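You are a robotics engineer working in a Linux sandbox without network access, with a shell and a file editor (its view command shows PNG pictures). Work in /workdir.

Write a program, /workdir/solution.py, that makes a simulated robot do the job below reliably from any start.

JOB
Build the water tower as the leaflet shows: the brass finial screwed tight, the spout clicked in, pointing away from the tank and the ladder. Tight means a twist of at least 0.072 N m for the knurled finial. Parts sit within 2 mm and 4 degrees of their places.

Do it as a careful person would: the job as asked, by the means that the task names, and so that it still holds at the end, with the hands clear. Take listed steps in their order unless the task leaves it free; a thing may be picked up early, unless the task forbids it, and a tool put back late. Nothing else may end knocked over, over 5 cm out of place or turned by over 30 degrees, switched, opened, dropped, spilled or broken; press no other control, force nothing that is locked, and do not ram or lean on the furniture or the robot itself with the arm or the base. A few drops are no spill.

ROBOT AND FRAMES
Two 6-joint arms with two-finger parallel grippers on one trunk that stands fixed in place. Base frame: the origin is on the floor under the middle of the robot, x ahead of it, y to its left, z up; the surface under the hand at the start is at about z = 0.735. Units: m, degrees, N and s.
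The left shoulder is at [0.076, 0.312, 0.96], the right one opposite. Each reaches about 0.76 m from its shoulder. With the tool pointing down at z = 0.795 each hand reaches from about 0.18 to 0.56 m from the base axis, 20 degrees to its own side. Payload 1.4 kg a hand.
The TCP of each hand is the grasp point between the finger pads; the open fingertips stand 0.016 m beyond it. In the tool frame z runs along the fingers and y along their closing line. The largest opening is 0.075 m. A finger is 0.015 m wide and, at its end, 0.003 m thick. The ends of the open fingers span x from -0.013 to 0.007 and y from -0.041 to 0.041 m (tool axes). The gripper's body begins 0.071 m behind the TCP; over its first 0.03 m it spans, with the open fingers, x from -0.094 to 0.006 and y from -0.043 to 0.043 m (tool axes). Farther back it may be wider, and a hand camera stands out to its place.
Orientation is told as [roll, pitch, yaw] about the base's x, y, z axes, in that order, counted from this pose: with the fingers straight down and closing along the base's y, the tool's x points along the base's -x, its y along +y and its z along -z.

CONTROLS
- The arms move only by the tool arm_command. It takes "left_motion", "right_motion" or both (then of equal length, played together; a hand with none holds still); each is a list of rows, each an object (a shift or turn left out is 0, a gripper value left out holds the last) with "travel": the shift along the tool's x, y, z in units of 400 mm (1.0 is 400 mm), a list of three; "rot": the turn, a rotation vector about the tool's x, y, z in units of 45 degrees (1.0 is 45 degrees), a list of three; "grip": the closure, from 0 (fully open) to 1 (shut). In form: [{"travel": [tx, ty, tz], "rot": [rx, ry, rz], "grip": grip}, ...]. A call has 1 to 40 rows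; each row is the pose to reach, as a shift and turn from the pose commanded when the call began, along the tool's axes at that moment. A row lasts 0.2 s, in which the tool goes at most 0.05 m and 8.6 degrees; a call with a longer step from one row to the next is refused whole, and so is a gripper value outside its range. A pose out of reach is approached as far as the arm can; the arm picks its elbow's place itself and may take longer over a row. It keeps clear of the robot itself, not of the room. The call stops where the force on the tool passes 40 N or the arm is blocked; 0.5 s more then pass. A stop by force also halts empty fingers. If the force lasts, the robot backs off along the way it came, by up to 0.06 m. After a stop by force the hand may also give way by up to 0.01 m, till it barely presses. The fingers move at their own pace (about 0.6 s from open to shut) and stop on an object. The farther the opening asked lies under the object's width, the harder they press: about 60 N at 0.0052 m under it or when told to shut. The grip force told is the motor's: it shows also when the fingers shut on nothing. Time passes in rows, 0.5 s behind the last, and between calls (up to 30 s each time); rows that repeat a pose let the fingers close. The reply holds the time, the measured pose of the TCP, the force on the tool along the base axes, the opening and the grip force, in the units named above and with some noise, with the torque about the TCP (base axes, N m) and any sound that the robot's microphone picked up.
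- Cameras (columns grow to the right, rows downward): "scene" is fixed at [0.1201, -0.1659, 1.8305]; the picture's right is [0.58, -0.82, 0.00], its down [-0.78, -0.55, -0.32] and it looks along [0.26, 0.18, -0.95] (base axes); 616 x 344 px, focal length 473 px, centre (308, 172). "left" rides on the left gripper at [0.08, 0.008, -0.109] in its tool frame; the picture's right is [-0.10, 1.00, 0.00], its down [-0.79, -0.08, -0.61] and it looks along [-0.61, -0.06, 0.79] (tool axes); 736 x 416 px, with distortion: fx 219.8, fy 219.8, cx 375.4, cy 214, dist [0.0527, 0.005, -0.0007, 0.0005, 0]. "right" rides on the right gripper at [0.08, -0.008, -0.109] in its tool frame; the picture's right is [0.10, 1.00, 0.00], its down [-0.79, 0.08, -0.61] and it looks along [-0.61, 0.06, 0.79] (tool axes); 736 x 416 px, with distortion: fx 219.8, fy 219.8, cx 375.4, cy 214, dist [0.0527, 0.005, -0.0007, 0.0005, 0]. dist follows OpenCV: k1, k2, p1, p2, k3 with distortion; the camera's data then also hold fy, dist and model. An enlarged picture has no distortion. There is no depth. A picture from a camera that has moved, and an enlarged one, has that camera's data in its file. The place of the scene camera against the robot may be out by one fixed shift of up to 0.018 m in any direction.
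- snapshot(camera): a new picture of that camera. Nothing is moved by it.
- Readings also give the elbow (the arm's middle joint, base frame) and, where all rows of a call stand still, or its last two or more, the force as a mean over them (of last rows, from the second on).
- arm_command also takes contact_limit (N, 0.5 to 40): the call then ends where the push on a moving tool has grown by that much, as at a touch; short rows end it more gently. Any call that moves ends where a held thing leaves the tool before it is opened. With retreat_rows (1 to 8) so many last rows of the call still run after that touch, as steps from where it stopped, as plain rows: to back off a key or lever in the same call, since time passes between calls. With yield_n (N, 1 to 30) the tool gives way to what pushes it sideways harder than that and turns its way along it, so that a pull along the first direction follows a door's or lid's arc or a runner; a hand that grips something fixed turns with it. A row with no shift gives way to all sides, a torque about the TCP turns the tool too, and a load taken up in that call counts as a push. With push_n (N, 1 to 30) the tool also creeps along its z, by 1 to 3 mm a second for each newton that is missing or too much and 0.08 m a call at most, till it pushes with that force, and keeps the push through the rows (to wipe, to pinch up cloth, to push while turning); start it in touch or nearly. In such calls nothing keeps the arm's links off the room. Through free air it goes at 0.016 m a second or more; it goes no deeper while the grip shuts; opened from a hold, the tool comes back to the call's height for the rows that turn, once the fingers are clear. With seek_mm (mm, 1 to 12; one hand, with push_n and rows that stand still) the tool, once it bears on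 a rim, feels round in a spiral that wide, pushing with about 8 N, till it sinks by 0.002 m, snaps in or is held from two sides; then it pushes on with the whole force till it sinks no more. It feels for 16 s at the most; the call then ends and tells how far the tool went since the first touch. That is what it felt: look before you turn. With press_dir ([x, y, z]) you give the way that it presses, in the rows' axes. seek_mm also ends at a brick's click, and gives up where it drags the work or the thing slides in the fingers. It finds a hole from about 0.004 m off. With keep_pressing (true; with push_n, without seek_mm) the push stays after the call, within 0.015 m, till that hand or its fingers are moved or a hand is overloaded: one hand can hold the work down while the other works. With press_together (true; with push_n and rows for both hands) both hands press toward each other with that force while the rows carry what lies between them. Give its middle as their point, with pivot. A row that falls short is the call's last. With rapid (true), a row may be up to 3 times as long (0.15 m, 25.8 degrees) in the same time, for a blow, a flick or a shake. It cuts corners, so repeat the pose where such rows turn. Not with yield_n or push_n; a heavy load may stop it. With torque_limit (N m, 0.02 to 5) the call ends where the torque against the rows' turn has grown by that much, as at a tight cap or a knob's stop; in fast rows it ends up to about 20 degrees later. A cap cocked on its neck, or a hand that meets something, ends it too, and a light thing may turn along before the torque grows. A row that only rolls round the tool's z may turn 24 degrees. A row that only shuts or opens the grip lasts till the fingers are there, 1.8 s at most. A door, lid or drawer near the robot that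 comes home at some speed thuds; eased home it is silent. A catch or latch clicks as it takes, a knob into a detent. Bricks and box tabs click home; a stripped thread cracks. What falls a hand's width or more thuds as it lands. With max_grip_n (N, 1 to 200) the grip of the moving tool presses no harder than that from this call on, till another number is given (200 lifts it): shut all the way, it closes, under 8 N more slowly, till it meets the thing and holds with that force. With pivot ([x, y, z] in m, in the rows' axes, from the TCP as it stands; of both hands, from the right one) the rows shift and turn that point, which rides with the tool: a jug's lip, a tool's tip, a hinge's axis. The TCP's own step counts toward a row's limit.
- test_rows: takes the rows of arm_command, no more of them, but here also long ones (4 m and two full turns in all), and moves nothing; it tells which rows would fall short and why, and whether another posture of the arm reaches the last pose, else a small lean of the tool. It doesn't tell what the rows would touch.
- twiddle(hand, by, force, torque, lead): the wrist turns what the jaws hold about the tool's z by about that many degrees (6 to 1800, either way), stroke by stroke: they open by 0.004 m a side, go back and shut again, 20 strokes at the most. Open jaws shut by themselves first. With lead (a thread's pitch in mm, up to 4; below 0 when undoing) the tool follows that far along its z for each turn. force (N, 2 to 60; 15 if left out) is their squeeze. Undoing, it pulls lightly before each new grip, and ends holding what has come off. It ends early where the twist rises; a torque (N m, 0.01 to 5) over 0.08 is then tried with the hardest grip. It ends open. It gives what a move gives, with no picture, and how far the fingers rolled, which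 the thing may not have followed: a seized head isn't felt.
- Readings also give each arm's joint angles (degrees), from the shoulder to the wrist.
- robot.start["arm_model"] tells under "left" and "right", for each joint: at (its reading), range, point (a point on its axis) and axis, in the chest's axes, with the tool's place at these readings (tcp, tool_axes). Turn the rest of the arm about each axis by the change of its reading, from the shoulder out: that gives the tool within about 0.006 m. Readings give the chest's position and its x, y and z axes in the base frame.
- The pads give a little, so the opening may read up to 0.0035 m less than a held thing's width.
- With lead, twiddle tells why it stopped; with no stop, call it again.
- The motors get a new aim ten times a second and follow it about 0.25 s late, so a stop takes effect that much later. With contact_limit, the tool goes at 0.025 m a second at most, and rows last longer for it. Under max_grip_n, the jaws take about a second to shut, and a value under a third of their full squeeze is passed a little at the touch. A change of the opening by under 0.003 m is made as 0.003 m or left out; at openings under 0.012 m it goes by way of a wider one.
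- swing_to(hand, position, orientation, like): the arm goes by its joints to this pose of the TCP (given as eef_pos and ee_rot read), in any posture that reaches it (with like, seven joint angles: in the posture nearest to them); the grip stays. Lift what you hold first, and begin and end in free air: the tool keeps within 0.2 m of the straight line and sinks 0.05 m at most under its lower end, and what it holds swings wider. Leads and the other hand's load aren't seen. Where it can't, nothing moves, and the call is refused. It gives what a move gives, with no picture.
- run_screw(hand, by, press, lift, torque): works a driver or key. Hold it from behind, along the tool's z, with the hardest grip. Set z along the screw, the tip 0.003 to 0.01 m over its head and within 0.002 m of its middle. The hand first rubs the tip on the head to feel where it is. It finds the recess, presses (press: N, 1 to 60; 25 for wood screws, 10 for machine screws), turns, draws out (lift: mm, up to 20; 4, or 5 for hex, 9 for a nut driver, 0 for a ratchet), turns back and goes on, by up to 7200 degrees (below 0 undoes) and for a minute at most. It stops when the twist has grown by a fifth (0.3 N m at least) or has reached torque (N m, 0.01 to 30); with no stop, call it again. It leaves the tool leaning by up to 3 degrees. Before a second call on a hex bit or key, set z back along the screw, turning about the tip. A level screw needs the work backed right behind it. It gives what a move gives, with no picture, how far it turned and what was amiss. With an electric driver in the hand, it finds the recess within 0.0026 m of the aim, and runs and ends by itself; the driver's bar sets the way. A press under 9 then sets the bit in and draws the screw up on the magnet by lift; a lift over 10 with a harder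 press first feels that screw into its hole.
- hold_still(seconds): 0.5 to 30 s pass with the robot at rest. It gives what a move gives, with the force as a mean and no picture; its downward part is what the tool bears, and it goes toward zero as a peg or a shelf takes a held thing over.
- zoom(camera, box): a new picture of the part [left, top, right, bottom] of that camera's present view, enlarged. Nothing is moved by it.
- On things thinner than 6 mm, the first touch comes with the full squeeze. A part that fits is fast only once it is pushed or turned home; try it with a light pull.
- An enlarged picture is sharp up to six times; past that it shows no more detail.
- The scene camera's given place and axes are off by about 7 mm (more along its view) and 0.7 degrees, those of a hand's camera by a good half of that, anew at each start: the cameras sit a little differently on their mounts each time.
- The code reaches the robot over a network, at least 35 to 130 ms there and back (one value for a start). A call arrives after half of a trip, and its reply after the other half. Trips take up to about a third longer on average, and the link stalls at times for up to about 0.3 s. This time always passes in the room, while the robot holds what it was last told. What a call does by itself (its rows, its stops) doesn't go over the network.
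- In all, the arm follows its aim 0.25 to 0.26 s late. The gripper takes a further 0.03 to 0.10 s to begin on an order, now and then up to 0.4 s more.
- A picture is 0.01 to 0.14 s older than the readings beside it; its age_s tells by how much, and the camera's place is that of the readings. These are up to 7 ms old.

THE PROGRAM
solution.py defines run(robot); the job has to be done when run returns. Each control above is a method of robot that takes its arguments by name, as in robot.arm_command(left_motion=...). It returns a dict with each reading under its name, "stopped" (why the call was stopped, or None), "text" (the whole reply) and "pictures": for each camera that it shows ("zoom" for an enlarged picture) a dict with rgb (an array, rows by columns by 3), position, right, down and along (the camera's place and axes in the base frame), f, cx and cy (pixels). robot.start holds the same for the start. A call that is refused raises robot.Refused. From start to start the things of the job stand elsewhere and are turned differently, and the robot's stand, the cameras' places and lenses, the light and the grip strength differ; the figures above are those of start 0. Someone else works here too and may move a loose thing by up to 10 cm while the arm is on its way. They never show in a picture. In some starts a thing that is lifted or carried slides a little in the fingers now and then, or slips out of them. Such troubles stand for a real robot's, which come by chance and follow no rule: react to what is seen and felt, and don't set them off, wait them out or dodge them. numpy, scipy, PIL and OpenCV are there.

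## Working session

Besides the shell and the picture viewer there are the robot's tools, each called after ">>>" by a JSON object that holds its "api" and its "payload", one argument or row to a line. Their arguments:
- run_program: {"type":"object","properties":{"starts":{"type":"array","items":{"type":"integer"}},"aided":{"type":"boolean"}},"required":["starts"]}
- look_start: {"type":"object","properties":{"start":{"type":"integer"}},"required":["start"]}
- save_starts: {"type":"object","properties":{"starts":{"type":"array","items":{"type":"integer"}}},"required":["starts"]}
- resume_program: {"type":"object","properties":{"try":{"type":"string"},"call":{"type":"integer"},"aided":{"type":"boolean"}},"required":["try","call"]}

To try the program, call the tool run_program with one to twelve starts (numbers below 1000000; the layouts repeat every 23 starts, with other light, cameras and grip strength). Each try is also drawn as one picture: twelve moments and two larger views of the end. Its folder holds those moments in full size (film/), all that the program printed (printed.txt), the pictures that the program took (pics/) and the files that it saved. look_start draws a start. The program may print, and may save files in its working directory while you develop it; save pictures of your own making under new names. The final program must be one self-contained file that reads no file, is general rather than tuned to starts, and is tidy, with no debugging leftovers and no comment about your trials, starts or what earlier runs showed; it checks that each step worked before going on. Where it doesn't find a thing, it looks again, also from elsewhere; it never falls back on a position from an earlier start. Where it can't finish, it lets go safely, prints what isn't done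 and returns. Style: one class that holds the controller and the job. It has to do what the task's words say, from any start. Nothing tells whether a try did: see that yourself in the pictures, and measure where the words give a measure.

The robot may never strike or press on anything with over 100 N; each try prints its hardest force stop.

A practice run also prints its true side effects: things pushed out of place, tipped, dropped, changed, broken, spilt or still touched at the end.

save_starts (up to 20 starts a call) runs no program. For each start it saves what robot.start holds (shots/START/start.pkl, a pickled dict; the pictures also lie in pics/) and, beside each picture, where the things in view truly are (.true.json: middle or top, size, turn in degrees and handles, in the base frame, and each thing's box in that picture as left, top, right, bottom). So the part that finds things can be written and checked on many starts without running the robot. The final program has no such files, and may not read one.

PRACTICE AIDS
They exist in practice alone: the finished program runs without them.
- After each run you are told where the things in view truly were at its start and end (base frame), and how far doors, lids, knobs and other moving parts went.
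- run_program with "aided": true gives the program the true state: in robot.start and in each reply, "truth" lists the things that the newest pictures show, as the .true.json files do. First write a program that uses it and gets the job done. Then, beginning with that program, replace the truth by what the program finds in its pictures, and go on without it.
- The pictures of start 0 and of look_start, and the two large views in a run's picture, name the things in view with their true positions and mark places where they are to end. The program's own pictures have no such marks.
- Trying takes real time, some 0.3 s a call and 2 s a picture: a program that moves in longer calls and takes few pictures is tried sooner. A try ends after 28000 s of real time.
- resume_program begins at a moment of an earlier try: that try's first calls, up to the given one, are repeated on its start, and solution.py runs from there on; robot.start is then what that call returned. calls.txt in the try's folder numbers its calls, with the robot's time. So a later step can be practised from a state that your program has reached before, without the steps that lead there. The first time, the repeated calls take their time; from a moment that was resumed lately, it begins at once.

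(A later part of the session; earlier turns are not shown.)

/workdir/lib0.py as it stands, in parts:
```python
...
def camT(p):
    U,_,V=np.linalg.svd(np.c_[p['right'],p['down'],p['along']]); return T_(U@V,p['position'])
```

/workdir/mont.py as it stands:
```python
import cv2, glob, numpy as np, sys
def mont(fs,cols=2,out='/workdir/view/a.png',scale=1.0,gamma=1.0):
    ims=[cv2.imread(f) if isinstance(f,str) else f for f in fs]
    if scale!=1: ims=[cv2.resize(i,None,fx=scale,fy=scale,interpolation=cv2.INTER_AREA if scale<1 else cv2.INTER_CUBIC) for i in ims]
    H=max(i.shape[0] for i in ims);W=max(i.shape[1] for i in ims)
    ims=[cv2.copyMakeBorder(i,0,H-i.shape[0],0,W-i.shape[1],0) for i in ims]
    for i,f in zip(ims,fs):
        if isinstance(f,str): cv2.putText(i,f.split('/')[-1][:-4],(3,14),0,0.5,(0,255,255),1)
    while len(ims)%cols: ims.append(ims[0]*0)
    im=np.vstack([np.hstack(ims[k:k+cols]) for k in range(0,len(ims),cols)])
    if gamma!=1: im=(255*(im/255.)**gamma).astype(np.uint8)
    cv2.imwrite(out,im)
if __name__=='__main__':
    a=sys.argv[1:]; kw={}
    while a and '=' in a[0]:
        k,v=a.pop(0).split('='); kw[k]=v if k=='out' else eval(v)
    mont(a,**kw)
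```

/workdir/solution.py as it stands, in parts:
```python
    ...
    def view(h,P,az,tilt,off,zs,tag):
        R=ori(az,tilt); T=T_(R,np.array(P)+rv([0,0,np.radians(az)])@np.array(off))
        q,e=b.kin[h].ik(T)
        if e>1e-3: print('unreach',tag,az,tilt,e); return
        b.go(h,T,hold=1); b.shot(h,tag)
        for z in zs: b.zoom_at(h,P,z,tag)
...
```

View /workdir/view/a.png

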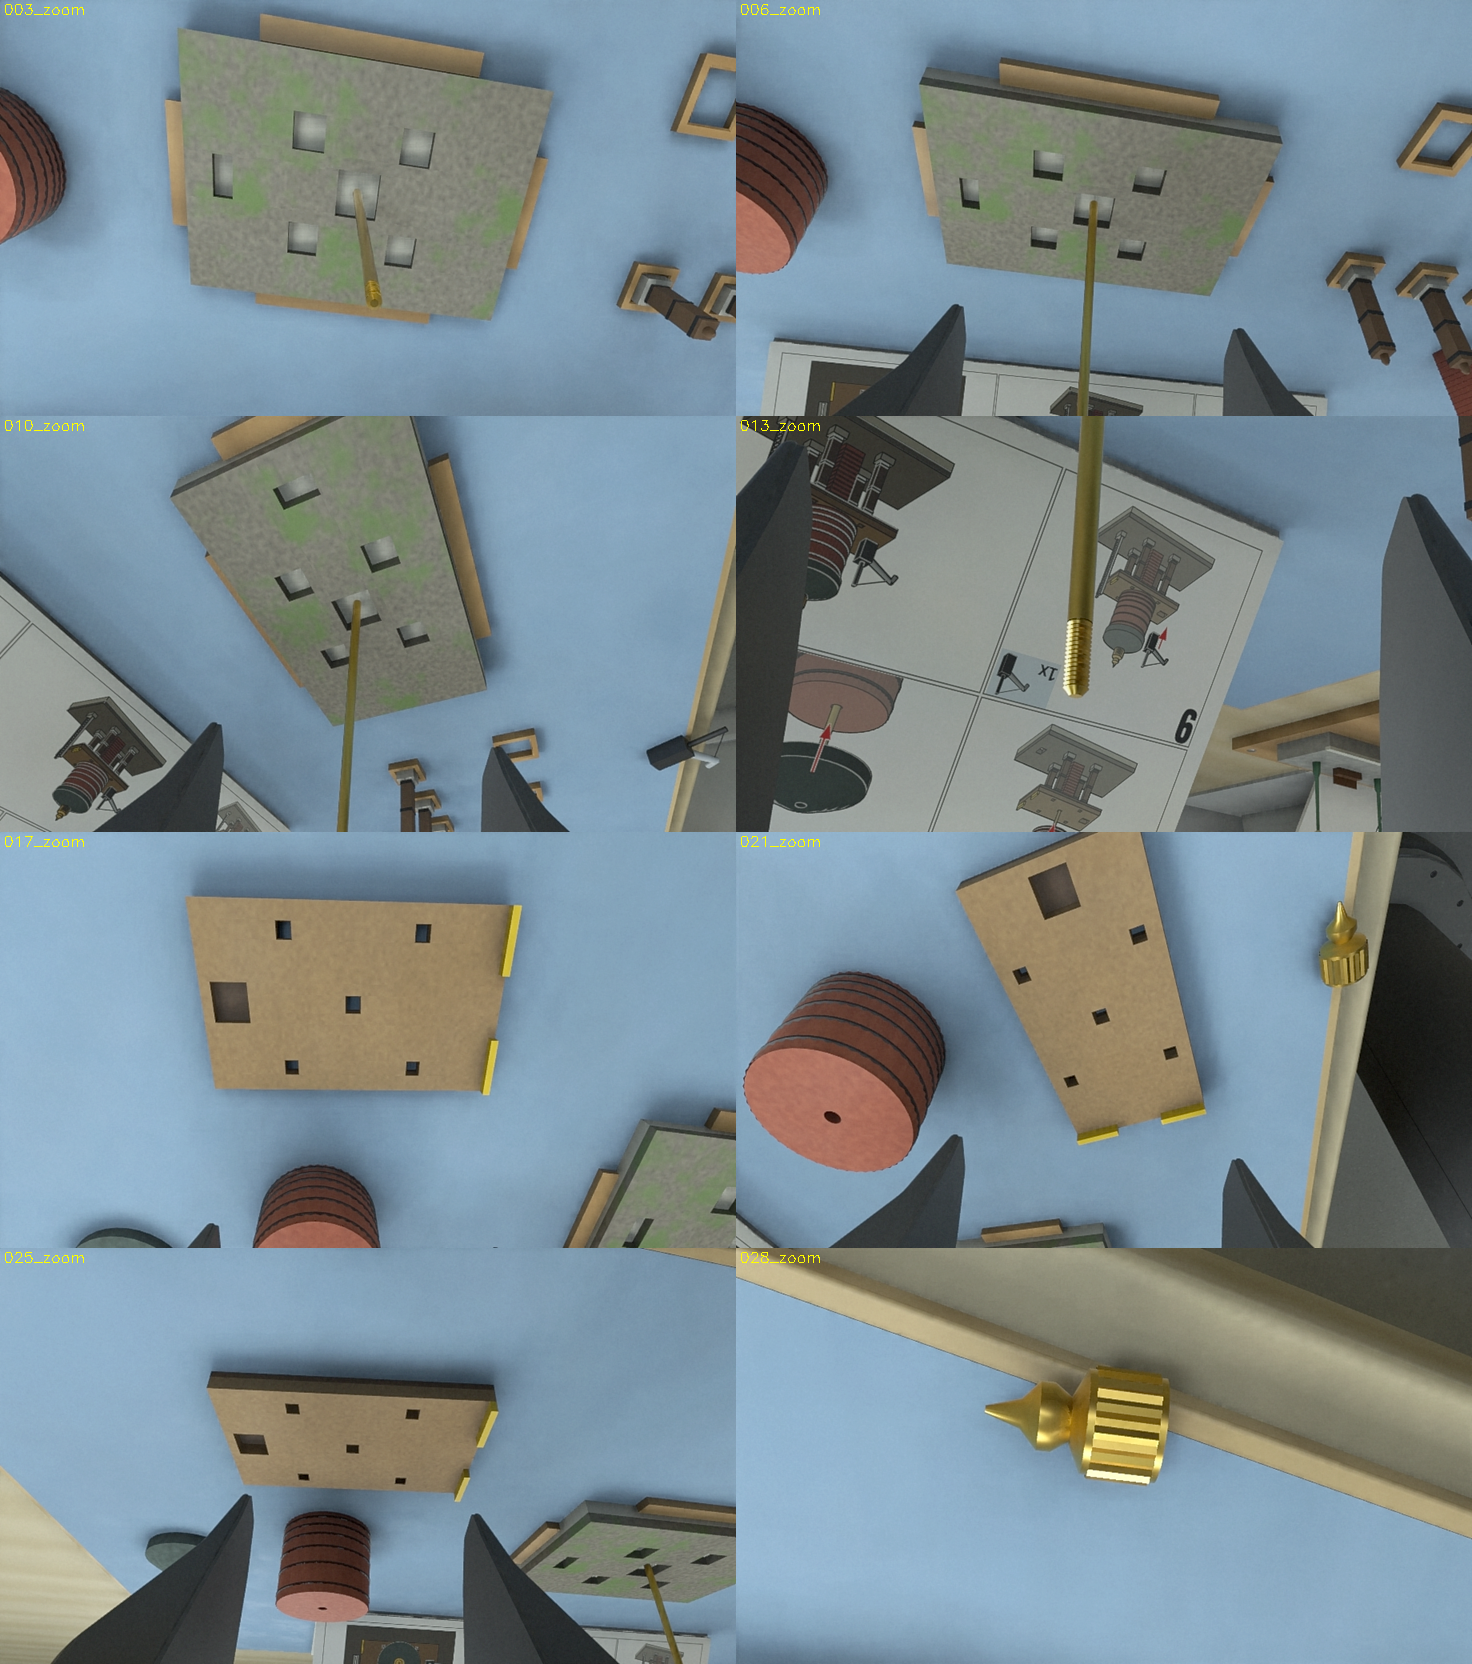

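View /workdir/view/b.png

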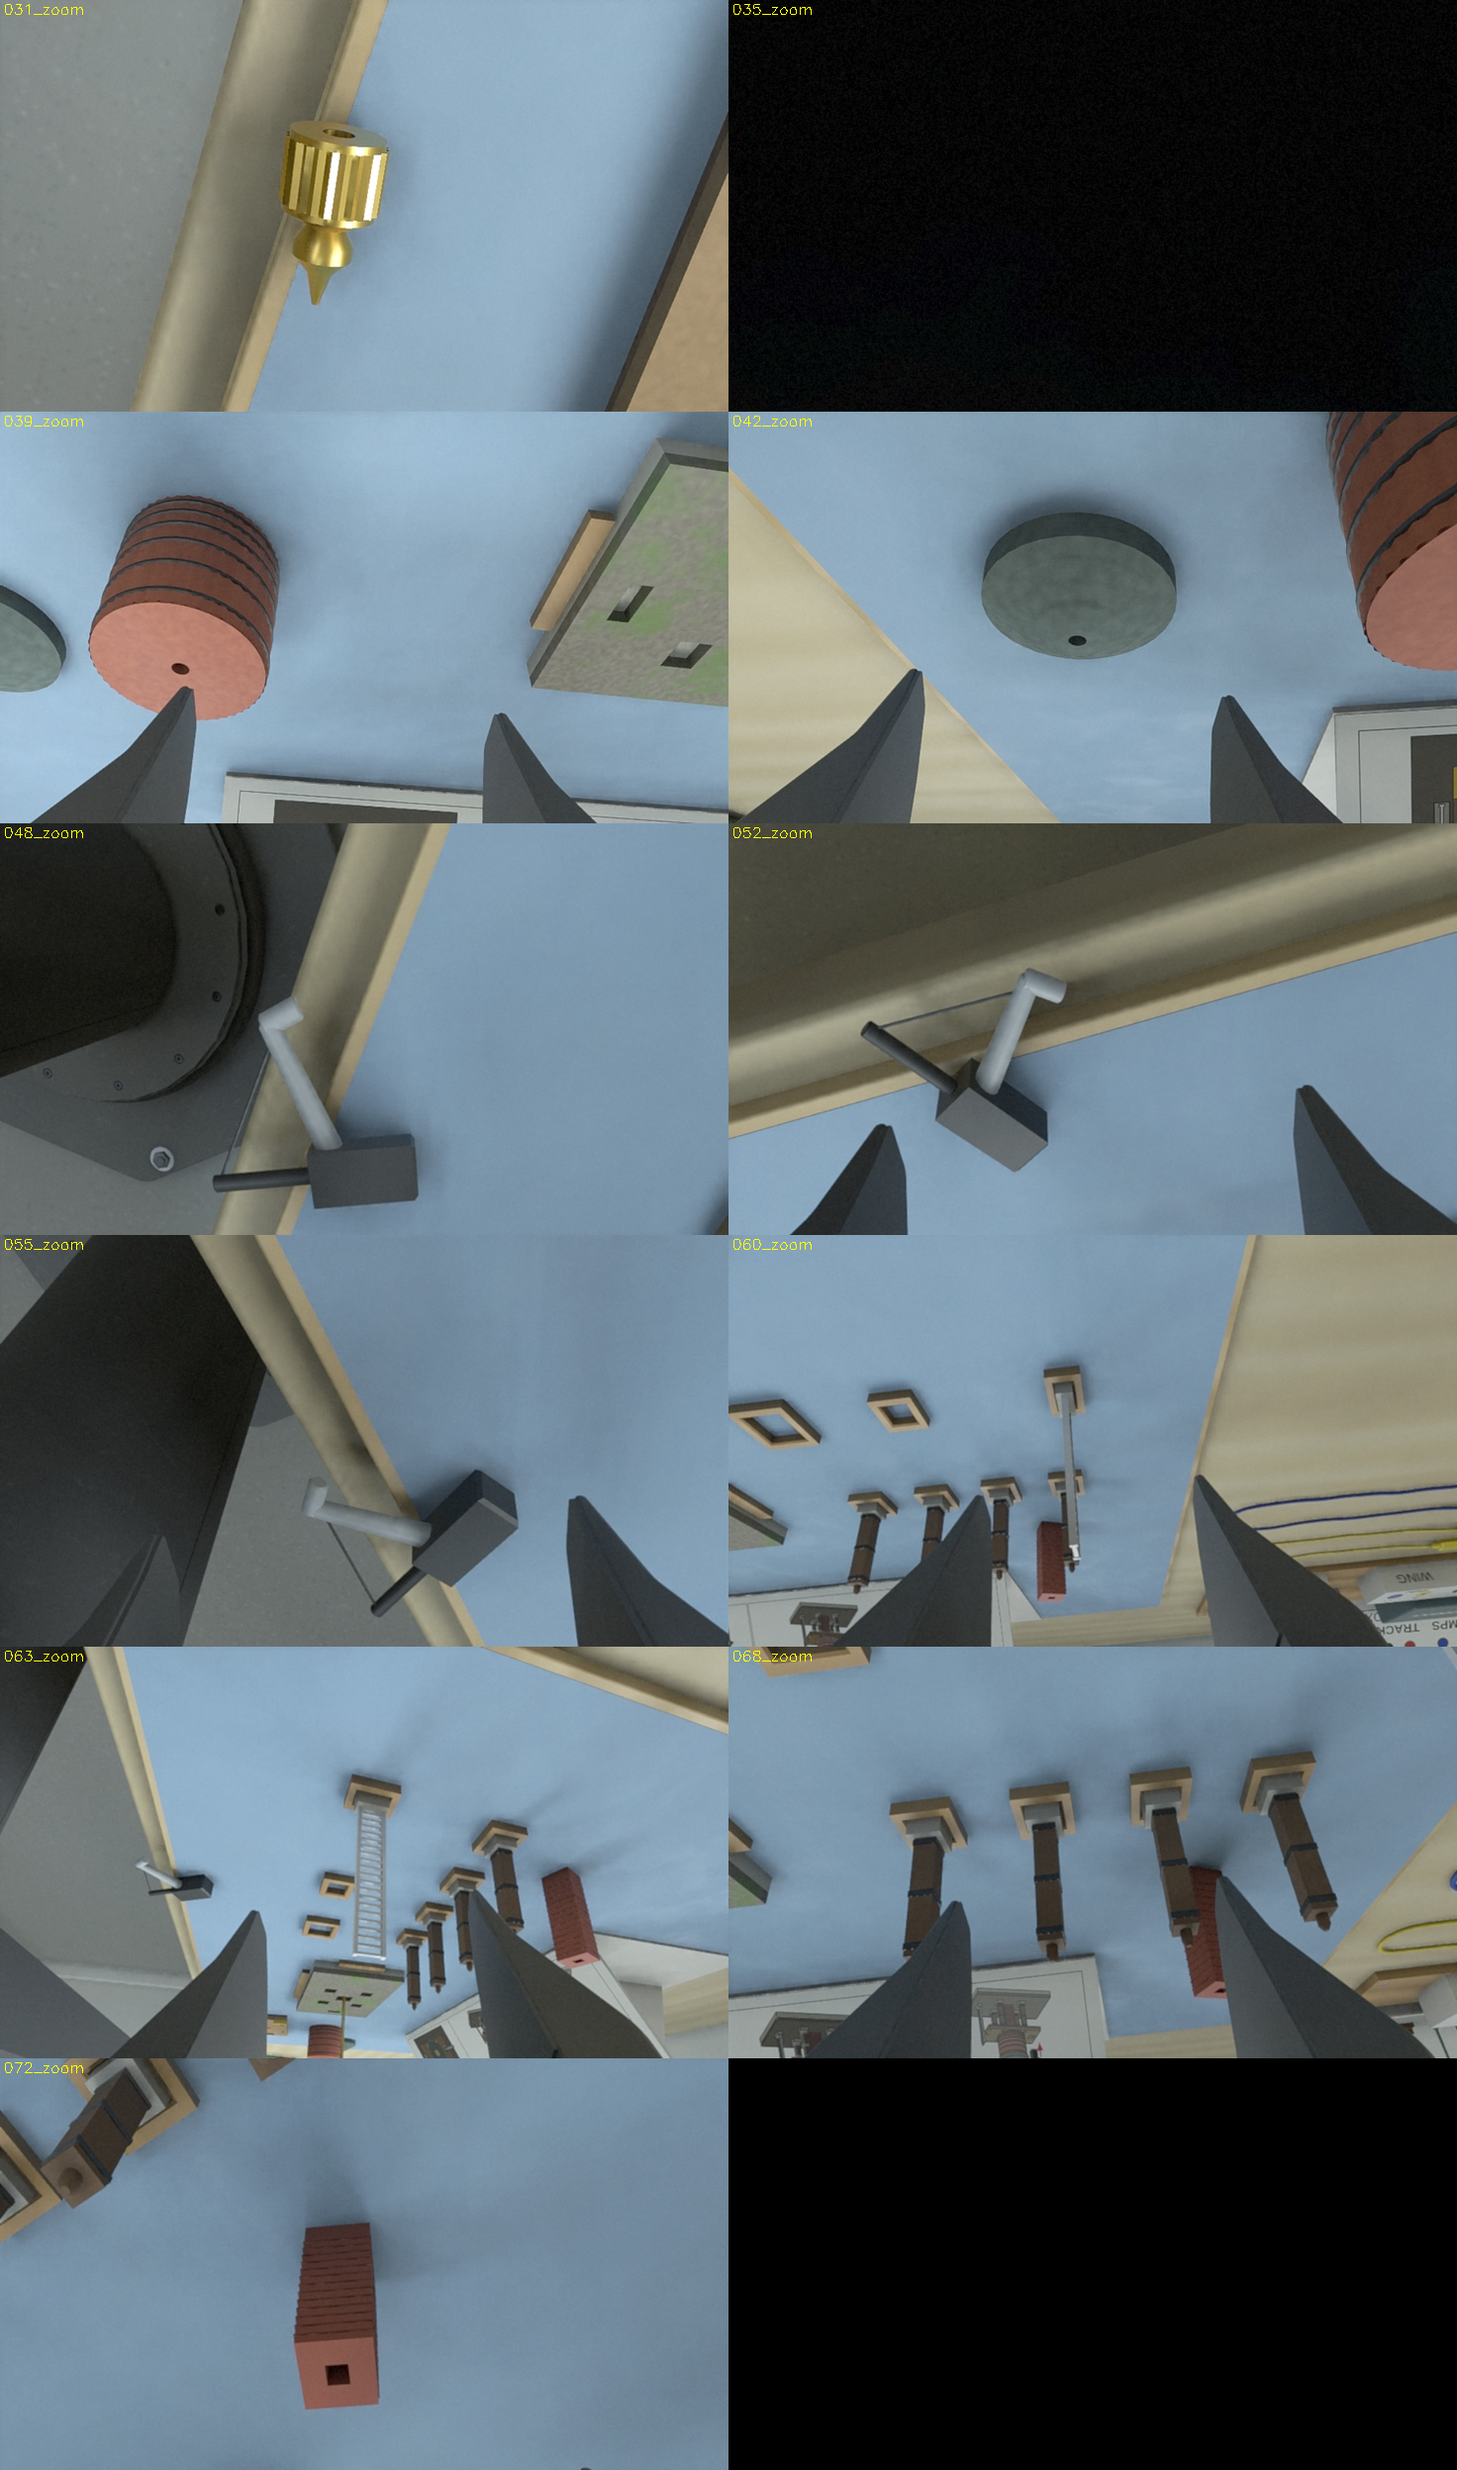

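```bash
cd /workdir; mkdir -p src; cat > src/a_geom.py <<'E'
# ---------------------------------------------------------------- rigid motions

MM = 0.001
DEG = np.pi / 180
EX, EY, EZ = np.eye(3)
DOWN = np.diag([-1.0, 1.0, -1.0])


def rot(vector):
    """Rotation matrix of a rotation vector."""
    return cv2.Rodrigues(np.asarray(vector, float).reshape(3))[0]


def rotvec(matrix):
    """Rotation vector of a rotation matrix."""
    return Rotation.from_matrix(matrix).as_rotvec()


def pose(rotation=None, position=(0, 0, 0)):
    out = np.eye(4)
    if rotation is not None:
        out[:3, :3] = rotation
    out[:3, 3] = position
    return out


def shift(x=0.0, y=0.0, z=0.0):
    return pose(None, (x, y, z))


def spin(axis, degrees):
    return pose(rot(np.asarray(axis) * degrees * DEG))


def inv(frame):
    return pose(frame[:3, :3].T, -frame[:3, :3].T @ frame[:3, 3])


def carry(frame, points):
    return np.asarray(points) @ frame[:3, :3].T + frame[:3, 3]


def unit(vector):
    return vector / np.maximum(np.linalg.norm(vector, axis=-1, keepdims=True), 1e-12)


def square_up(matrix):
    u, _, v = np.linalg.svd(matrix)
    return u @ v


def nudge(frame, step):
    """The frame shifted by step[:3] and turned about its origin by step[3:], along its parent's axes."""
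    return pose(rot(step[3:]) @ frame[:3, :3], frame[:3, 3] + step[:3])


def gap(frame, target):
    """The step that nudges the frame onto the target."""
    return np.r_[target[:3, 3] - frame[:3, 3], rotvec(target[:3, :3] @ frame[:3, :3].T)]


def skew(v):
    return np.array([[0, -v[2], v[1]], [v[2], 0, -v[0]], [-v[1], v[0], 0]])


def spread(mm, degrees, axes=None):
    """Covariance of a step with these standard deviations, along the given axes."""
    cov = np.diag(np.r_[np.ones(3) * mm * MM, np.ones(3) * degrees * DEG] ** 2)
    return cov if axes is None else turn_cov(cov, axes)


def turn_cov(cov, rotation):
    both = np.kron(np.eye(2), rotation)
    return both @ cov @ both.T


def lever(arm):
    """Maps a step of a frame to the step of a point fixed to it at this distance."""
    out = np.eye(6)
    out[:3, 3:] = -skew(arm)
    return out


def wrap(degrees, period=360.0):
    return (degrees + period / 2) % period - period / 2


def heading(vector):
    return np.arctan2(vector[1], vector[0]) / DEG


def angle(a, b):
    return np.arccos(np.clip(unit(a) @ unit(b), -1, 1)) / DEG
E
cat > src/b_shape.py <<'E'
# ---------------------------------------------------------------- shapes
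# A piece is a convex solid (with optional convex pockets) and its edges. Sizes are given in millimetres.

def piece(planes, corners, edges, paint, pockets=()):
    corners = np.asarray(corners, float)
    middle = (corners.min(0) + corners.max(0)) / 2
    return SimpleNamespace(planes=np.asarray(planes, float), corners=corners, edges=edges, paint=paint,
                           pockets=list(pockets), middle=middle,
                           radius=np.linalg.norm(corners - middle, axis=1).max())


def hull(points, paint, drawn=True):
    """Convex hull of the points. An edge is (start, end, one face's normal, the other's, is a crease)."""
    points = np.asarray(points, float) * MM
    solid = ConvexHull(points)
    edges = []
    for i, others in enumerate(solid.neighbors if drawn else []):
        for j in others[others > i]:
            one, other = solid.equations[i, :3], solid.equations[j, :3]
            if one @ other < 0.99999:
                a, b = np.intersect1d(solid.simplices[i], solid.simplices[j])
                edges.append((points[a], points[b], one, other, one @ other < 0.8))
    return piece(np.unique(solid.equations.round(8), axis=0), points[solid.vertices], edges, paint)


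def block(x, y, z, paint, pockets=(), drawn=True):
    """A box over these ranges (a single number is a width about zero), with pockets sunk into its top."""
    spans = [(-s / 2, s / 2) if np.isscalar(s) else s for s in (x, y, z)]
    out = hull(list(itertools.product(*spans)), paint, drawn)
    top = spans[2][1]
    for px, py, wx, wy, floor in pockets:
        ranges = (px - wx / 2, px + wx / 2), (py - wy / 2, py + wy / 2)
        out.pockets.append(block(*ranges, (floor - 0.3, top + 1), paint, drawn=False).planes)
        for a, b, one, other, _ in block(*ranges, (floor, top), paint).edges:
            if max(one[2], other[2]) > 0.5:
                out.edges.append((a, b, EZ, EZ, True))
            elif min(one[2], other[2]) < -0.5 and floor > spans[2][0] - 0.01:
                wall = -(one if abs(one[2]) < 0.5 else other)
                out.edges.append((a, b, wall, wall, True))
    return out


def turned(profile, paint, sides=32, frame=None):
    """Pieces of a body of revolution about z; the profile lists (radius, height) from the foot up."""
    profile = np.array([(0, profile[0][1]), *profile, (0, profile[-1][1])], float)
    turns = np.arange(sides + 1) * 2 * np.pi / sides
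    rays = np.c_[np.cos(turns), np.sin(turns), 0 * turns] * 2 / (1 + np.cos(np.pi / sides))
    slopes = unit(np.diff(profile, axis=0)[:, ::-1] * (1, -1))
    faces = [unit(rays[:-1] + rays[1:]) * s[0] + EZ * s[1] for s in slopes]
    rings = [rays * r + EZ * z for r, z in profile]
    pieces, edges = [], []
    for k in range(1, len(profile) - 1):
        crease = slopes[k - 1] @ slopes[k] < 0.8
        edges += [(rings[k][i] * MM, rings[k][i + 1] * MM, faces[k - 1][i], faces[k][i], crease) for i in range(sides)]
        if profile[k + 1, 1] != profile[k, 1]:
            edges += [(rings[k][i] * MM, rings[k + 1][i] * MM, faces[k][i - 1], faces[k][i], False) for i in range(sides)]
            pieces.append(hull(np.vstack([rings[k], rings[k + 1]]), paint, drawn=False))
    pieces[0].edges = edges
    return pieces if frame is None else [moved(p, frame) for p in pieces]


def tube(start, end, radius, paint):
    axis = np.subtract(end, start).astype(float)
    across = unit(np.cross(axis, EY if abs(unit(axis)[1]) < 0.9 else EX))
    frame = pose(np.c_[across, np.cross(unit(axis), across), unit(axis)], np.multiply(start, MM))
    return turned([(radius, 0), (radius, np.linalg.norm(axis))], paint, 16, frame)


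def moved(part, frame):
    def planes(p):
        normals = p[:, :3] @ frame[:3, :3].T
        return np.c_[normals, p[:, 3] - normals @ frame[:3, 3]]
    edges = [(carry(frame, a), carry(frame, b), frame[:3, :3] @ m, frame[:3, :3] @ n, crease)
             for a, b, m, n, crease in part.edges]
    return piece(planes(part.planes), carry(frame, part.corners), edges, part.paint, map(planes, part.pockets))


def ring(radius, height, sides=16):
    """Edges of a circle drawn on an upward face."""
    turns = np.arange(sides + 1) * 2 * np.pi / sides
    points = np.c_[radius * np.cos(turns), radius * np.sin(turns), height + 0 * turns] * MM
    return [(a, b, EZ, EZ, True) for a, b in zip(points, points[1:])]


def shape(pieces, marks=(), spacing=1.0):
    """A thing's pieces together with points spaced along all its edges."""
    rows, paints = [], []
    for edges, paint in [(p.edges, p.paint) for p in pieces] + [(marks, "any")]:
        for a, b, one, other, crease in edges:
            length = np.linalg.norm(b - a)
            count = max(1, min(int(length / (spacing * MM)), 90))
            along = (np.arange(count)[:, None] + 0.5) / count
            rest = np.r_[unit(b - a), one, other, crease, length / count]
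            rows.append(np.c_[a + along * (b - a), np.tile(rest, (count, 1))])
            paints += [paint] * count
    rows = np.vstack(rows)
    corners = np.vstack([p.corners for p in pieces])
    return SimpleNamespace(pieces=pieces, points=rows[:, :3], tangents=rows[:, 3:6], one=rows[:, 6:9],
                           other=rows[:, 9:12], crease=rows[:, 12] > 0, lengths=rows[:, 13],
                           paints=np.array(paints), corners=corners, middle=(corners.min(0) + corners.max(0)) / 2)


def span_inside(planes, eye, rays, shrink=0.0):
    """The stretch of each ray (0 at the eye, 1 at its end) that lies inside a convex solid."""
    start = planes[:, :3] @ eye + planes[:, 3] + shrink
    rate = rays @ planes[:, :3].T
    rate[np.abs(rate) < 1e-12] = 1e-12
    hits = -start / rate
    return np.where(rate < 0, hits, 0).max(1), np.minimum(np.where(rate > 0, hits, 1).min(1), 1)


def hidden(points, eye, things):
    """Which points are hidden from the eye by the things, each a (shape, pose, margin)."""
    out = np.zeros(len(points), bool)
    for body, frame, margin in things:
        back = inv(frame)
        origin = carry(back, eye)
        rays = carry(back, points) - origin
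        squares = (rays ** 2).sum(1)
        for part in body.pieces:
            toward = part.middle - origin
            reach = np.clip(rays @ toward / squares, 0, 1)
            near = toward @ toward - 2 * reach * (rays @ toward) + reach ** 2 * squares
            near = np.flatnonzero(~out & (near < (part.radius + margin) ** 2))
            if len(near):
                enter, leave = span_inside(part.planes, origin, rays[near], 0.06 * MM - margin)
                blocked = enter < leave
                for pocket in part.pockets:
                    first, last = span_inside(pocket, origin, rays[near], -0.1 * MM - margin)
                    blocked &= ~((first <= enter) & (last >= leave))
                out[near[blocked]] = True
    return out
E
cat > src/c_vision.py <<'E'
# ---------------------------------------------------------------- pictures

def lens(picture):
    """A picture with its optics; 'eye' is the camera's pose as the robot reads it."""
    dist = picture.get("dist")
    axes = square_up(np.c_[picture["right"], picture["down"], picture["along"]])
    return SimpleNamespace(image=cv2.GaussianBlur(picture["rgb"].astype(np.float32), (0, 0), 0.6),
                           size=np.array(picture["rgb"].shape[1::-1]), eye=pose(axes, picture["position"]),
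                           f=np.array([picture["f"], picture.get("fy", picture["f"])]),
                           centre=np.array([picture["cx"], picture["cy"]]) - 0.5,
                           dist=np.zeros(5) if dist is None else np.array(dist, float))


def project(view, points):
    """Pixels of points given in the camera's frame."""
    flat = points[..., :2] / np.maximum(points[..., 2:], 1e-4)
    if view.dist.any():
        k1, k2, p1, p2, k3 = view.dist
        x, y = flat[..., 0], flat[..., 1]
        r2 = x * x + y * y
        gain = 1 + r2 * (k1 + r2 * (k2 + r2 * k3))
        flat = np.stack([x * gain + 2 * p1 * x * y + p2 * (r2 + 2 * x * x),
                         y * gain + p1 * (r2 + 2 * y * y) + 2 * p2 * x * y], -1)
    return flat * view.f + view.centre


def sight(view, pixels):
    """Directions of pixels in the camera's frame."""
    pixels = np.atleast_2d(pixels).astype(float)
    rays = np.c_[(pixels - view.centre) / view.f, np.ones(len(pixels))]
    for _ in range(25 if view.dist.any() else 0):
        rays[:, :2] += 0.6 * (pixels - project(view, rays)) / view.f
    return rays


def in_picture(view, pixels, border=0):
    return ((pixels >= border) & (pixels <= view.size - 1 - border)).all(-1)


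def sample(image, pixels):
    grid = pixels.astype(np.float32)
    return cv2.remap(image, grid[..., 0], grid[..., 1], cv2.INTER_LINEAR, borderMode=cv2.BORDER_REPLICATE)


def outline(view, eye, things, blockers, limit=500, spacing=3.0):
    """Visible edge points of the things, each a (shape, pose), seen by a camera at 'eye'."""
    back = inv(eye)
    found = []
    for body, frame in things:
        toward = carry(inv(frame), eye[:3, 3]) - body.points
        toward = unit(toward)
        one, other = (toward * body.one).sum(1), (toward * body.other).sum(1)
        rim = (one > 0) != (other > 0)
        keep = np.flatnonzero(rim | (body.crease & (np.minimum(one, other) > 0.05)))
        points = carry(frame, body.points[keep])
        local = carry(back, points)
        pixels = project(view, local)
        ahead = project(view, local + 1e-5 * body.tangents[keep] @ (back @ frame)[:3, :3].T) - pixels
        behind = np.where((one > other)[keep, None], body.other[keep], body.one[keep]) @ (back @ frame)[:3, :3].T
        normals = unit(ahead[:, ::-1] * (1, -1))
        normals *= np.where(((project(view, local + 1e-5 * behind) - pixels) * normals).sum(1) < 0, -1, 1)[:, None]
        length = np.linalg.norm(ahead, axis=1) * body.lengths[keep] / 1e-5
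        seen = (local[:, 2] > 0.02) & in_picture(view, pixels, 3)
        found.append([a[seen] for a in (points, pixels, normals, length, rim[keep], body.paints[keep])])
    columns = [np.concatenate(c) for c in zip(*found)]
    for step, hide in ((max(spacing, columns[3].sum() / limit / 2.5), True), (None, False)):
        step = step or max(spacing, columns[3].sum() / limit)
        count = np.floor(np.cumsum(np.minimum(columns[3], step)) / step + 1e-6)
        columns[3] = np.maximum(columns[3], step)
        columns = [c[np.diff(count, prepend=0) > 0] for c in columns]
        if hide:
            seen = ~hidden(columns[0], eye[:3, 3], [(b, f, 0.0) for b, f in things] + list(blockers))
            columns = [c[seen] for c in columns]
    return SimpleNamespace(points=columns[0], pixels=columns[1], normals=columns[2], rim=columns[4], paints=columns[5])


def edge_rates(view, eye, edges, centre):
    """How far each edge point moves along its normal, in pixels, per step of the things about 'centre'."""
    local = carry(inv(eye), edges.points)
    grad = np.stack([((project(view, local + 1e-6 * axis) - edges.pixels) * edges.normals).sum(1) / 1e-6
                     for axis in eye[:3, :3]], 1)
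    return np.c_[grad, np.cross(edges.points - centre, grad)]


def edge_candidates(view, edges, reach):
    """Offsets and strengths of the picture's edges along each point's normal."""
    offsets = np.arange(-reach - 4, reach + 5, dtype=float)
    line = edges.pixels[:, None] + offsets[None, :, None] * edges.normals[:, None]
    side = 1.5 * (edges.normals[:, ::-1] * (1, -1))[:, None]
    left, middle, right = (sample(view.image, line + k * side) for k in (-1, 0, 1))
    colours = (left + middle + right) / 3
    across = np.linalg.norm(colours[:, 2:] - colours[:, :-2], axis=2) / 2
    along = np.linalg.norm(left - right, axis=2)[:, 1:-1] / 3
    level = 0.012 * colours[:, 1:-1].sum(2) + 2.0
    before, here, after = across[:, 2:-4], across[:, 3:-3], across[:, 4:-2]
    strength = here ** 2 / (here ** 2 + level[:, 3:-3] ** 2 + 9 * along[:, 3:-3] ** 2)
    strength *= (here > before) & (here >= after) & in_picture(view, line[:, 4:-4], 1)
    strength *= plausible(view, edges, colours[:, 1:-7], colours[:, 7:-1])
    where = offsets[4:-4] + np.clip((after - before) / np.maximum(2 * (2 * here - before - after), 1e-6), -0.5, 0.5)
    best = np.argsort(-strength, axis=1)[:, :min(12, strength.shape[1])]
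    return np.take_along_axis(where, best, 1), np.take_along_axis(strength, best, 1)


def plausible(view, edges, inside, outside):
    return 1.0


def settle(rates, where, strength, prior, start, widths):
    """Refines a step so that the points fall on picture edges; prior is (information, mean)."""
    step = start
    for width in widths:
        miss = where - (rates @ step)[:, None]
        likely = strength * np.exp(-0.5 * (miss / width) ** 2)
        share = likely / (likely.sum(1, keepdims=True) + 0.15)
        weight = share.sum(1) / max(width, 0.7) ** 2
        aim = (share * where).sum(1) / np.maximum(share.sum(1), 1e-9)
        info = rates.T @ (rates * weight[:, None])
        step = np.linalg.solve(info + prior[0], rates.T @ (weight * aim) + prior[0] @ prior[1])
    hit = (strength * np.exp(-0.5 * ((where - (rates @ step)[:, None]) / widths[-1]) ** 2)).max(1)
    off = step - prior[1]
    return step, info, hit, np.log(hit + 0.15).sum() - 0.5 * off @ prior[0] @ off


def search(rates, where, strength, prior, reach, rng):
    """The best step found from many random starts under the prior."""
    grid = np.arange(-reach, reach + 1)
    width = max(1.5, reach / 12)
    table = np.log(0.15 + (strength[..., None] * np.exp(-0.5 * ((where[..., None] - grid) / width) ** 2)).max(1))
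    rows = np.arange(len(rates))
    root = np.linalg.cholesky(np.linalg.inv(prior[0]))

    def scores(steps):
        index = np.clip(np.rint(steps @ rates.T).astype(int) + reach, 0, 2 * reach)
        off = steps - prior[1]
        return table[rows, index].sum(1) - 0.5 * ((off @ prior[0]) * off).sum(1)

    steps = prior[1] + rng.standard_normal((1500, 6)) * rng.uniform(0.2, 1.3, (1500, 1)) @ root.T
    for scale in (0.3, 0.12):
        steps = steps[np.argsort(-scores(steps))[:24]]
        steps = np.vstack([steps, np.repeat(steps, 40, 0) + scale * rng.standard_normal((960, 6)) @ root.T])
    steps = np.vstack([steps[np.argsort(-scores(steps))[:48:4]], prior[1]])
    widths = np.geomspace(1.5 * width, 1.0, 7)
    return max((settle(rates, where, strength, prior, s, widths) for s in steps), key=lambda r: r[3])[0]


def fit(views, things, centre, cov, blockers=(), limit=450, widest=60):
    """Finds the common step of the things about 'centre' that lays their edges on those in the pictures.

    views: (picture, camera pose) pairs; cov: covariance of the step beforehand. Gives the motion (a pose), the
    information that the pictures add, the share of edge points matched and their number.
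    """
    rng = np.random.default_rng(0)
    home = pose(None, centre)
    frame, known = home, np.linalg.inv(cov)
    out = SimpleNamespace(motion=np.eye(4), info=np.zeros((6, 6)), share=0.0, count=0, cov=cov, step=np.zeros(6))
    reach = None
    for stage in range(4):
        motion = frame @ inv(home)
        placed = [(body, motion @ at) for body, at in things]
        seen = [(view, eye, outline(view, eye, placed, blockers, limit)) for view, eye in views]
        seen = [s for s in seen if len(s[2].points) >= 4]
        if not seen:
            return out
        rates = np.vstack([edge_rates(view, eye, edges, frame[:3, 3]) for view, eye, edges in seen])
        if stage == 0:
            reach = int(np.clip(2.5 * np.sqrt(((rates @ cov) * rates).sum(1).max()), 6, widest))
        else:
            reach = max(6, reach // 3)
        where, strength = map(np.vstack, zip(*(edge_candidates(view, edges, reach) for view, _, edges in seen)))
        prior = known, gap(frame, home)
        step = np.zeros(6)
        if stage == 0:
            step = search(rates, where, strength, prior, reach, rng)
        else:
            step, info, hit, _ = settle(rates, where, strength, prior, step,
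                                        (3, 2.2, 1.6, 1.2, 1, 1) if stage == 1 else (1.3, 1, 0.8, 0.8, 0.8))
        frame = nudge(frame, step)
    info *= min(1.0, 60 / max(hit.sum(), 1))
    return SimpleNamespace(motion=frame @ inv(home), info=info, share=float((hit > 0.25).mean()), count=len(hit),
                           cov=np.linalg.inv(info + known), step=gap(home, frame), score=float(hit.mean()))
E
cat > src/00_head.py <<'E'
"""Builds the water tower kit with two arms, steering every step by fitting part models to camera pictures."""

import itertools
from types import SimpleNamespace

import cv2
import numpy as np
from scipy.spatial import ConvexHull
from scipy.spatial.transform import Rotation
E
cat > dev.py <<'E'
import glob, pickle, sys, os, time, json
for _f in sorted(glob.glob('/workdir/src/*.py')): exec(compile(open(_f).read(),_f,'exec'),globals())
from mont import mont
np.set_printoptions(precision=3,suppress=True,linewidth=170)
def draw(view,eye,things,blockers=(),scale=1,col=(0,255,0),im=None,crop=None,gamma=0.75):
    if im is None:
        im=(255*(np.clip(view.image[...,::-1],0,255)/255)**gamma).astype(np.uint8)
        im=cv2.resize(im,None,fx=scale,fy=scale,interpolation=cv2.INTER_CUBIC)
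    e=outline(view,eye,things,blockers,limit=1500,spacing=5/scale)
    for u in e.pixels:
        c=(u+0.5)*scale-0.5
        if scale>1: cv2.circle(im,(int(round(c[0]*16)),int(round(c[1]*16))),12,col,-1,cv2.LINE_AA,4)
        else: im[int(round(c[1])),int(round(c[0]))]=col
    if crop is not None and len(e.pixels):
        lo=np.maximum((e.pixels.min(0)-crop)*scale,0).astype(int); hi=((e.pixels.max(0)+crop)*scale).astype(int)
        im=im[lo[1]:hi[1],lo[0]:hi[0]]
    return im
def fitcam(views,eye,things,cov,blockers=(),**kw):
    f=fit([(v,eye) for v in views],things,eye[:3,3],cov,blockers,**kw)
    return inv(f.motion)@eye,f
def ortho(view,eye,frame,xr,yr,res,grid=10,gamma=0.7):
    "rectified picture of plane z=0 of frame; mm"
    xs=np.arange(xr[0],xr[1],res);ys=np.arange(yr[0],yr[1],res)
    X,Y=np.meshgrid(xs,ys); P=np.stack([X,Y,0*X],-1)*MM
    im=sample(view.image,project(view,carry(inv(eye)@frame,P)))
    im=(255*(np.clip(im[...,::-1],0,255)/255)**gamma).astype(np.uint8).copy()
    o=im.copy()
    for g in range(int(np.ceil(xr[0]/grid))*grid,int(xr[1]),grid):
        c=int(round((g-xr[0])/res)); cv2.line(o,(c,0),(c,len(ys)),(255,255,255),1); cv2.putText(im,str(g),(c+1,10),0,0.33,(0,0,255),1)
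    for g in range(int(np.ceil(yr[0]/grid))*grid,int(yr[1]),grid):
        c=int(round((g-yr[0])/res)); cv2.line(o,(0,c),(len(xs),c),(255,255,255),1); cv2.putText(im,str(g),(1,c-1),0,0.33,(0,0,255),1)
    return cv2.addWeighted(im,0.72,o,0.28,0)
E
cat > t1.py <<'E'
from dev import *
L=pickle.load(open('runs/005_start0/log.pkl','rb'))['log']
for i,l in enumerate(L): print(i,l['tag'],l['pic']['f'],end='; ')
B=shift(0.415,-0.12,0.744)
base=shape([block(96,150,(0,12),'any')]+turned([(2,8),(2,154.5),(1.2,155.5)],'any',16))
v=lens(L[1]['pic']); t=time.time()
eye,f=fitcam([v],v.eye,[(base,B)],spread(6,3),widest=80)
print(time.time()-t,f.share,f.count,gap(v.eye,eye)/[MM,MM,MM,DEG,DEG,DEG])
a=draw(v,eye,[(base,B)])
o=ortho(v,eye,B@shift(z=0.012)@spin(EZ,90),(-90,90),(-60,60),0.2)
mont([a,o],cols=1)
E
python3 t1.py
```

```text
0 base 219.8; 1 base 563.2; 2 base 219.8; 3 base 498.0; 4 base 219.8; 5 base 498.3; 6 rod 219.8; 7 rod 1101.0; 8 deck 219.8; 9 deck 498.6; 10 deck 219.8; 11 deck 497.8; 12 deck 219.8; 13 deck 405.5; 14 finial 219.8; 15 finial 1108.2; 16 finial 219.8; 17 finial 1108.2; 18 finial 219.8; 19 finial 1106.4; 20 tank 219.8; 21 tank 560.9; 22 roof 219.8; 23 roof 559.0; 24 spout 219.8; 25 spout 781.7; 26 spout 219.8; 27 spout 778.5; 28 spout 219.8; 29 spout 778.7; 30 ladder 219.8; 31 ladder 405.5; 32 ladder 219.8; 33 ladder 405.5; 34 leg 219.8; 35 leg 491.9; 36 shaft 219.8; 37 shaft 779.9; 38 scene 472.6; 0.07825660705566406 0.9164677804295943 419 [ 2.653 -5.645 -8.075  1.922 -0.106  2.391]
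```

View /workdir/view/a.png

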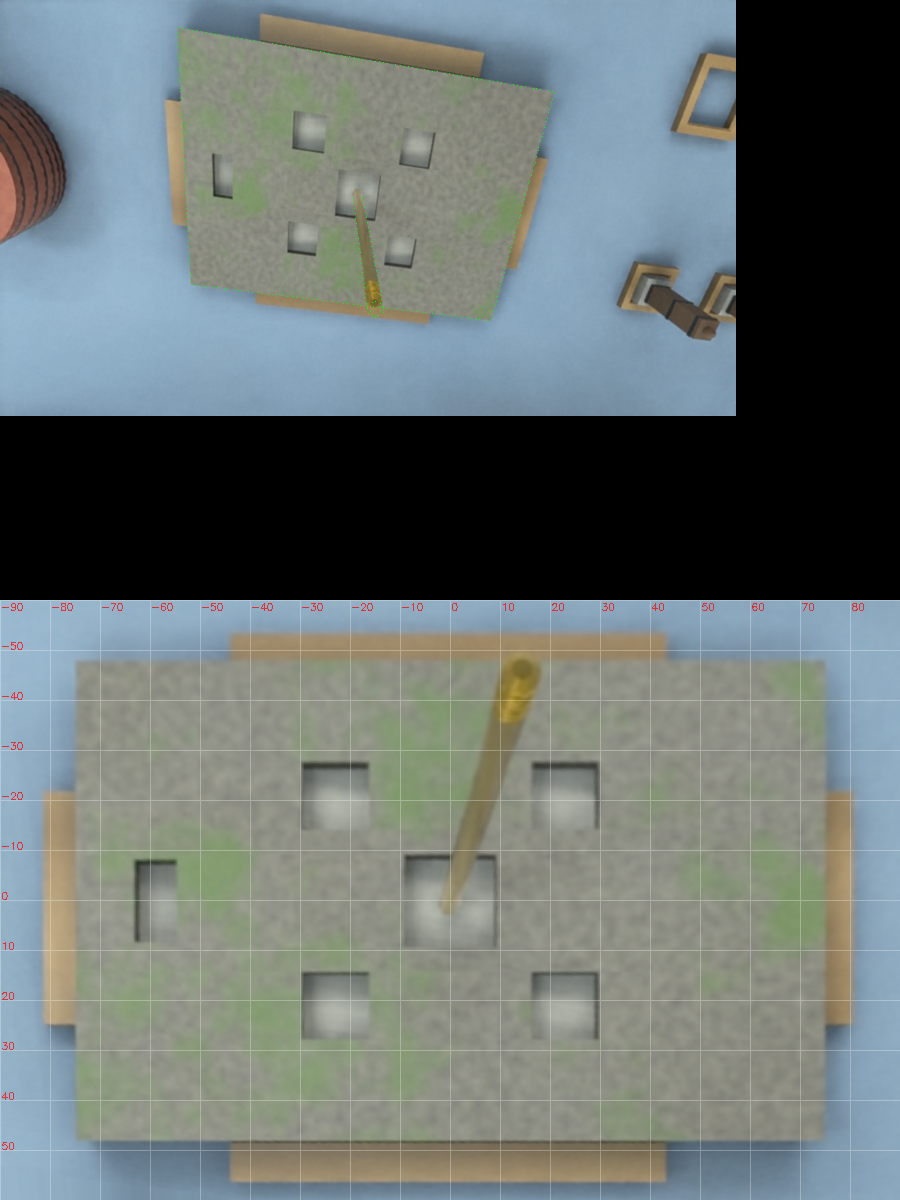

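```bash
cd /workdir; cat >> dev.py <<'E'
from scipy.spatial import cKDTree
def bundle(build,par,free,views,eyes,covs=None,iters=5,blockers=None,verbose=True,share=None):
    """build(par)->things. views: list of lists of pictures sharing an eye. Fits params and the eyes."""
    par=dict(par); eyes=[e.copy() for e in eyes]; eyes0=[e.copy() for e in eyes]
    for it in range(iters):
        th=build(par); alt=[build({**par,k:par[k]+0.05}) for k in free]
        n=len(free); N=n+6*len(eyes); H=np.eye(N)*1e-6; g=np.zeros(N); H[:n,:n]+=np.eye(n)*0.5; ss=[]
        for j,(vs,eye) in enumerate(zip(views,eyes)):
            bl=blockers(j,eye) if blockers else ()
            for v in vs:
                e=outline(v,eye,th,bl,limit=900,spacing=2)
                if len(e.points)<5: continue
                w,s=edge_candidates(v,e,8)
                wd=max(0.8,3*0.6**it)
                lk=s*np.exp(-0.5*(w/wd)**2); k=lk.argmax(1); r=w[np.arange(len(k)),k]; wt=lk.max(1)
                Jm=np.zeros((len(r),N)); Jm[:,n+6*j:n+6*j+6]=-edge_rates(v,eye,e,eye[:3,3])
                P0=np.vstack([carry(f,b.points) for b,f in th]); idx=cKDTree(P0).query(e.points)[1]
                for a,t2 in enumerate(alt):
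                    P1=np.vstack([carry(f,b.points) for b,f in t2])
                    if len(P1)==len(P0): Q=P1[idx]
                    else:
                        T0=np.vstack([b.tangents@f[:3,:3].T for b,f in th])[idx]; T1=np.vstack([b.tangents@f[:3,:3].T for b,f in t2])
                        i2=cKDTree(np.c_[P1,np.abs(T1)*0.005]).query(np.c_[e.points,np.abs(T0)*0.005])[1]; Q=P1[i2]
                        d=Q-e.points; Q=Q-T0*(d*T0).sum(1)[:,None]
                    Jm[:,a]=((project(v,carry(inv(eye),Q))-e.pixels)*e.normals).sum(1)/0.05
                H+=Jm.T@(Jm*wt[:,None]); g+=Jm.T@(wt*r); ss.append((round(float((wt>0.25).mean()),2),round(float(np.sqrt((wt*r*r).sum()/wt.sum())),2)))
            c=spread(8,3) if covs is None else covs[j]
            sl=slice(n+6*j,n+6*j+6); K=np.linalg.inv(c); H[sl,sl]+=K; g[sl]+=K@gap(eye,eyes0[j])
        d=np.linalg.solve(H,g); C=np.linalg.inv(H)
        for a,k in enumerate(free): par[k]+=d[a]
        eyes=[nudge(e,d[n+6*j:n+6*j+6]) for j,e in enumerate(eyes)]
    if verbose:
        print(' '.join(f'{k}={par[k]:.2f}({np.sqrt(C[a,a]):.2f})' for a,k in enumerate(free))); print(ss)
    return par,eyes
U6=np.array([MM,MM,MM,DEG,DEG,DEG])
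E
cat > t1.py <<'E'
from dev import *
L=pickle.load(open('runs/005_start0/log.pkl','rb'))['log']
B=shift(0.415,-0.12,0.744)
def build(p):
    p=SimpleNamespace(**p)
    pk=[(sx*p.lx,sy*p.ly,p.lw,p.lw,p.fl) for sx in(-1,1) for sy in(-1,1)]+[(0,0,p.cw,p.cw,p.fl),(0,p.dy,p.dw,p.dt,p.fl)]
    ps=[block(96,150,(0,p.h),'any',pk)]+turned([(p.r,p.fl),(p.r,p.top-1),(p.r-0.8,p.top)],'any',16)
    for s in(-1,1):
        ps+=[block(sorted((s*p.sx0,s*p.sx1)),p.sl,(0,p.sh),'any'),block(p.sm,sorted((s*p.sy0,s*p.sy1)),(0,p.sh),'any')]
    return [(shape(ps),B)]
par=dict(lx=21,ly=23,lw=13.6,fl=7,cw=18.6,dy=-59,dw=16.6,dt=8.6,h=12,r=2,top=155.5,sx0=48.5,sx1=56.5,sl=90,sh=6,sm=48,sy0=75.5,sy1=83.5)
th=build(par); V=[[lens(L[i+1]['pic'])] for i in (0,2,4)]
eyes=[fitcam(v,v[0].eye,th,spread(6,3),widest=80)[0] for v in V]
par,eyes=bundle(build,par,list(par),V,eyes,iters=7)
for v,e in zip(V,eyes): print(gap(v[0].eye,e)/U6)
th=build(par)
for i,e in zip((0,2,4),eyes):
    v=lens(L[i]['pic']); e2,f=fitcam([v],e,th,spread(0.01,0.3)); print('wide',gap(e,e2)/U6,f.share)
v=lens(L[0]['pic'])
o=ortho(v,eyes[0],B@shift(z=0.006)@spin(EZ,90),(100,400),(-60,180),0.35)
mont([draw(V[1][0],eyes[1],th,scale=2,crop=10),o],cols=1)
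E
python3 t1.py
```

```text
lx=20.99(0.04) ly=23.01(0.04) lw=13.51(0.06) fl=8.08(0.13) cw=18.51(0.10) dy=-58.94(0.05) dw=16.46(0.16) dt=8.47(0.10) h=13.90(0.10) r=1.92(0.02) top=160.50(0.90) sx0=47.90(1.41) sx1=56.59(0.03) sl=90.00(0.14) sh=4.89(0.11) sm=47.92(0.17) sy0=74.82(1.41) sy1=83.60(0.05)
[(0.91, 0.21), (0.94, 0.15), (0.95, 0.18)]
[ 4.373 -5.162 -5.773  1.838  0.242  2.381]
[ 4.78  -4.871 -4.281  0.401  0.829  3.183]
[ 6.082  2.717 -5.76   0.947 -0.069  3.144]
wide [-0.     0.    -0.     0.012  0.017  0.019] 0.7888888888888889
wide [ 0.    -0.    -0.     0.022  0.001 -0.061] 0.8355555555555556
wide [-0.     0.    -0.    -0.009 -0.003 -0.017] 0.8022222222222222
```

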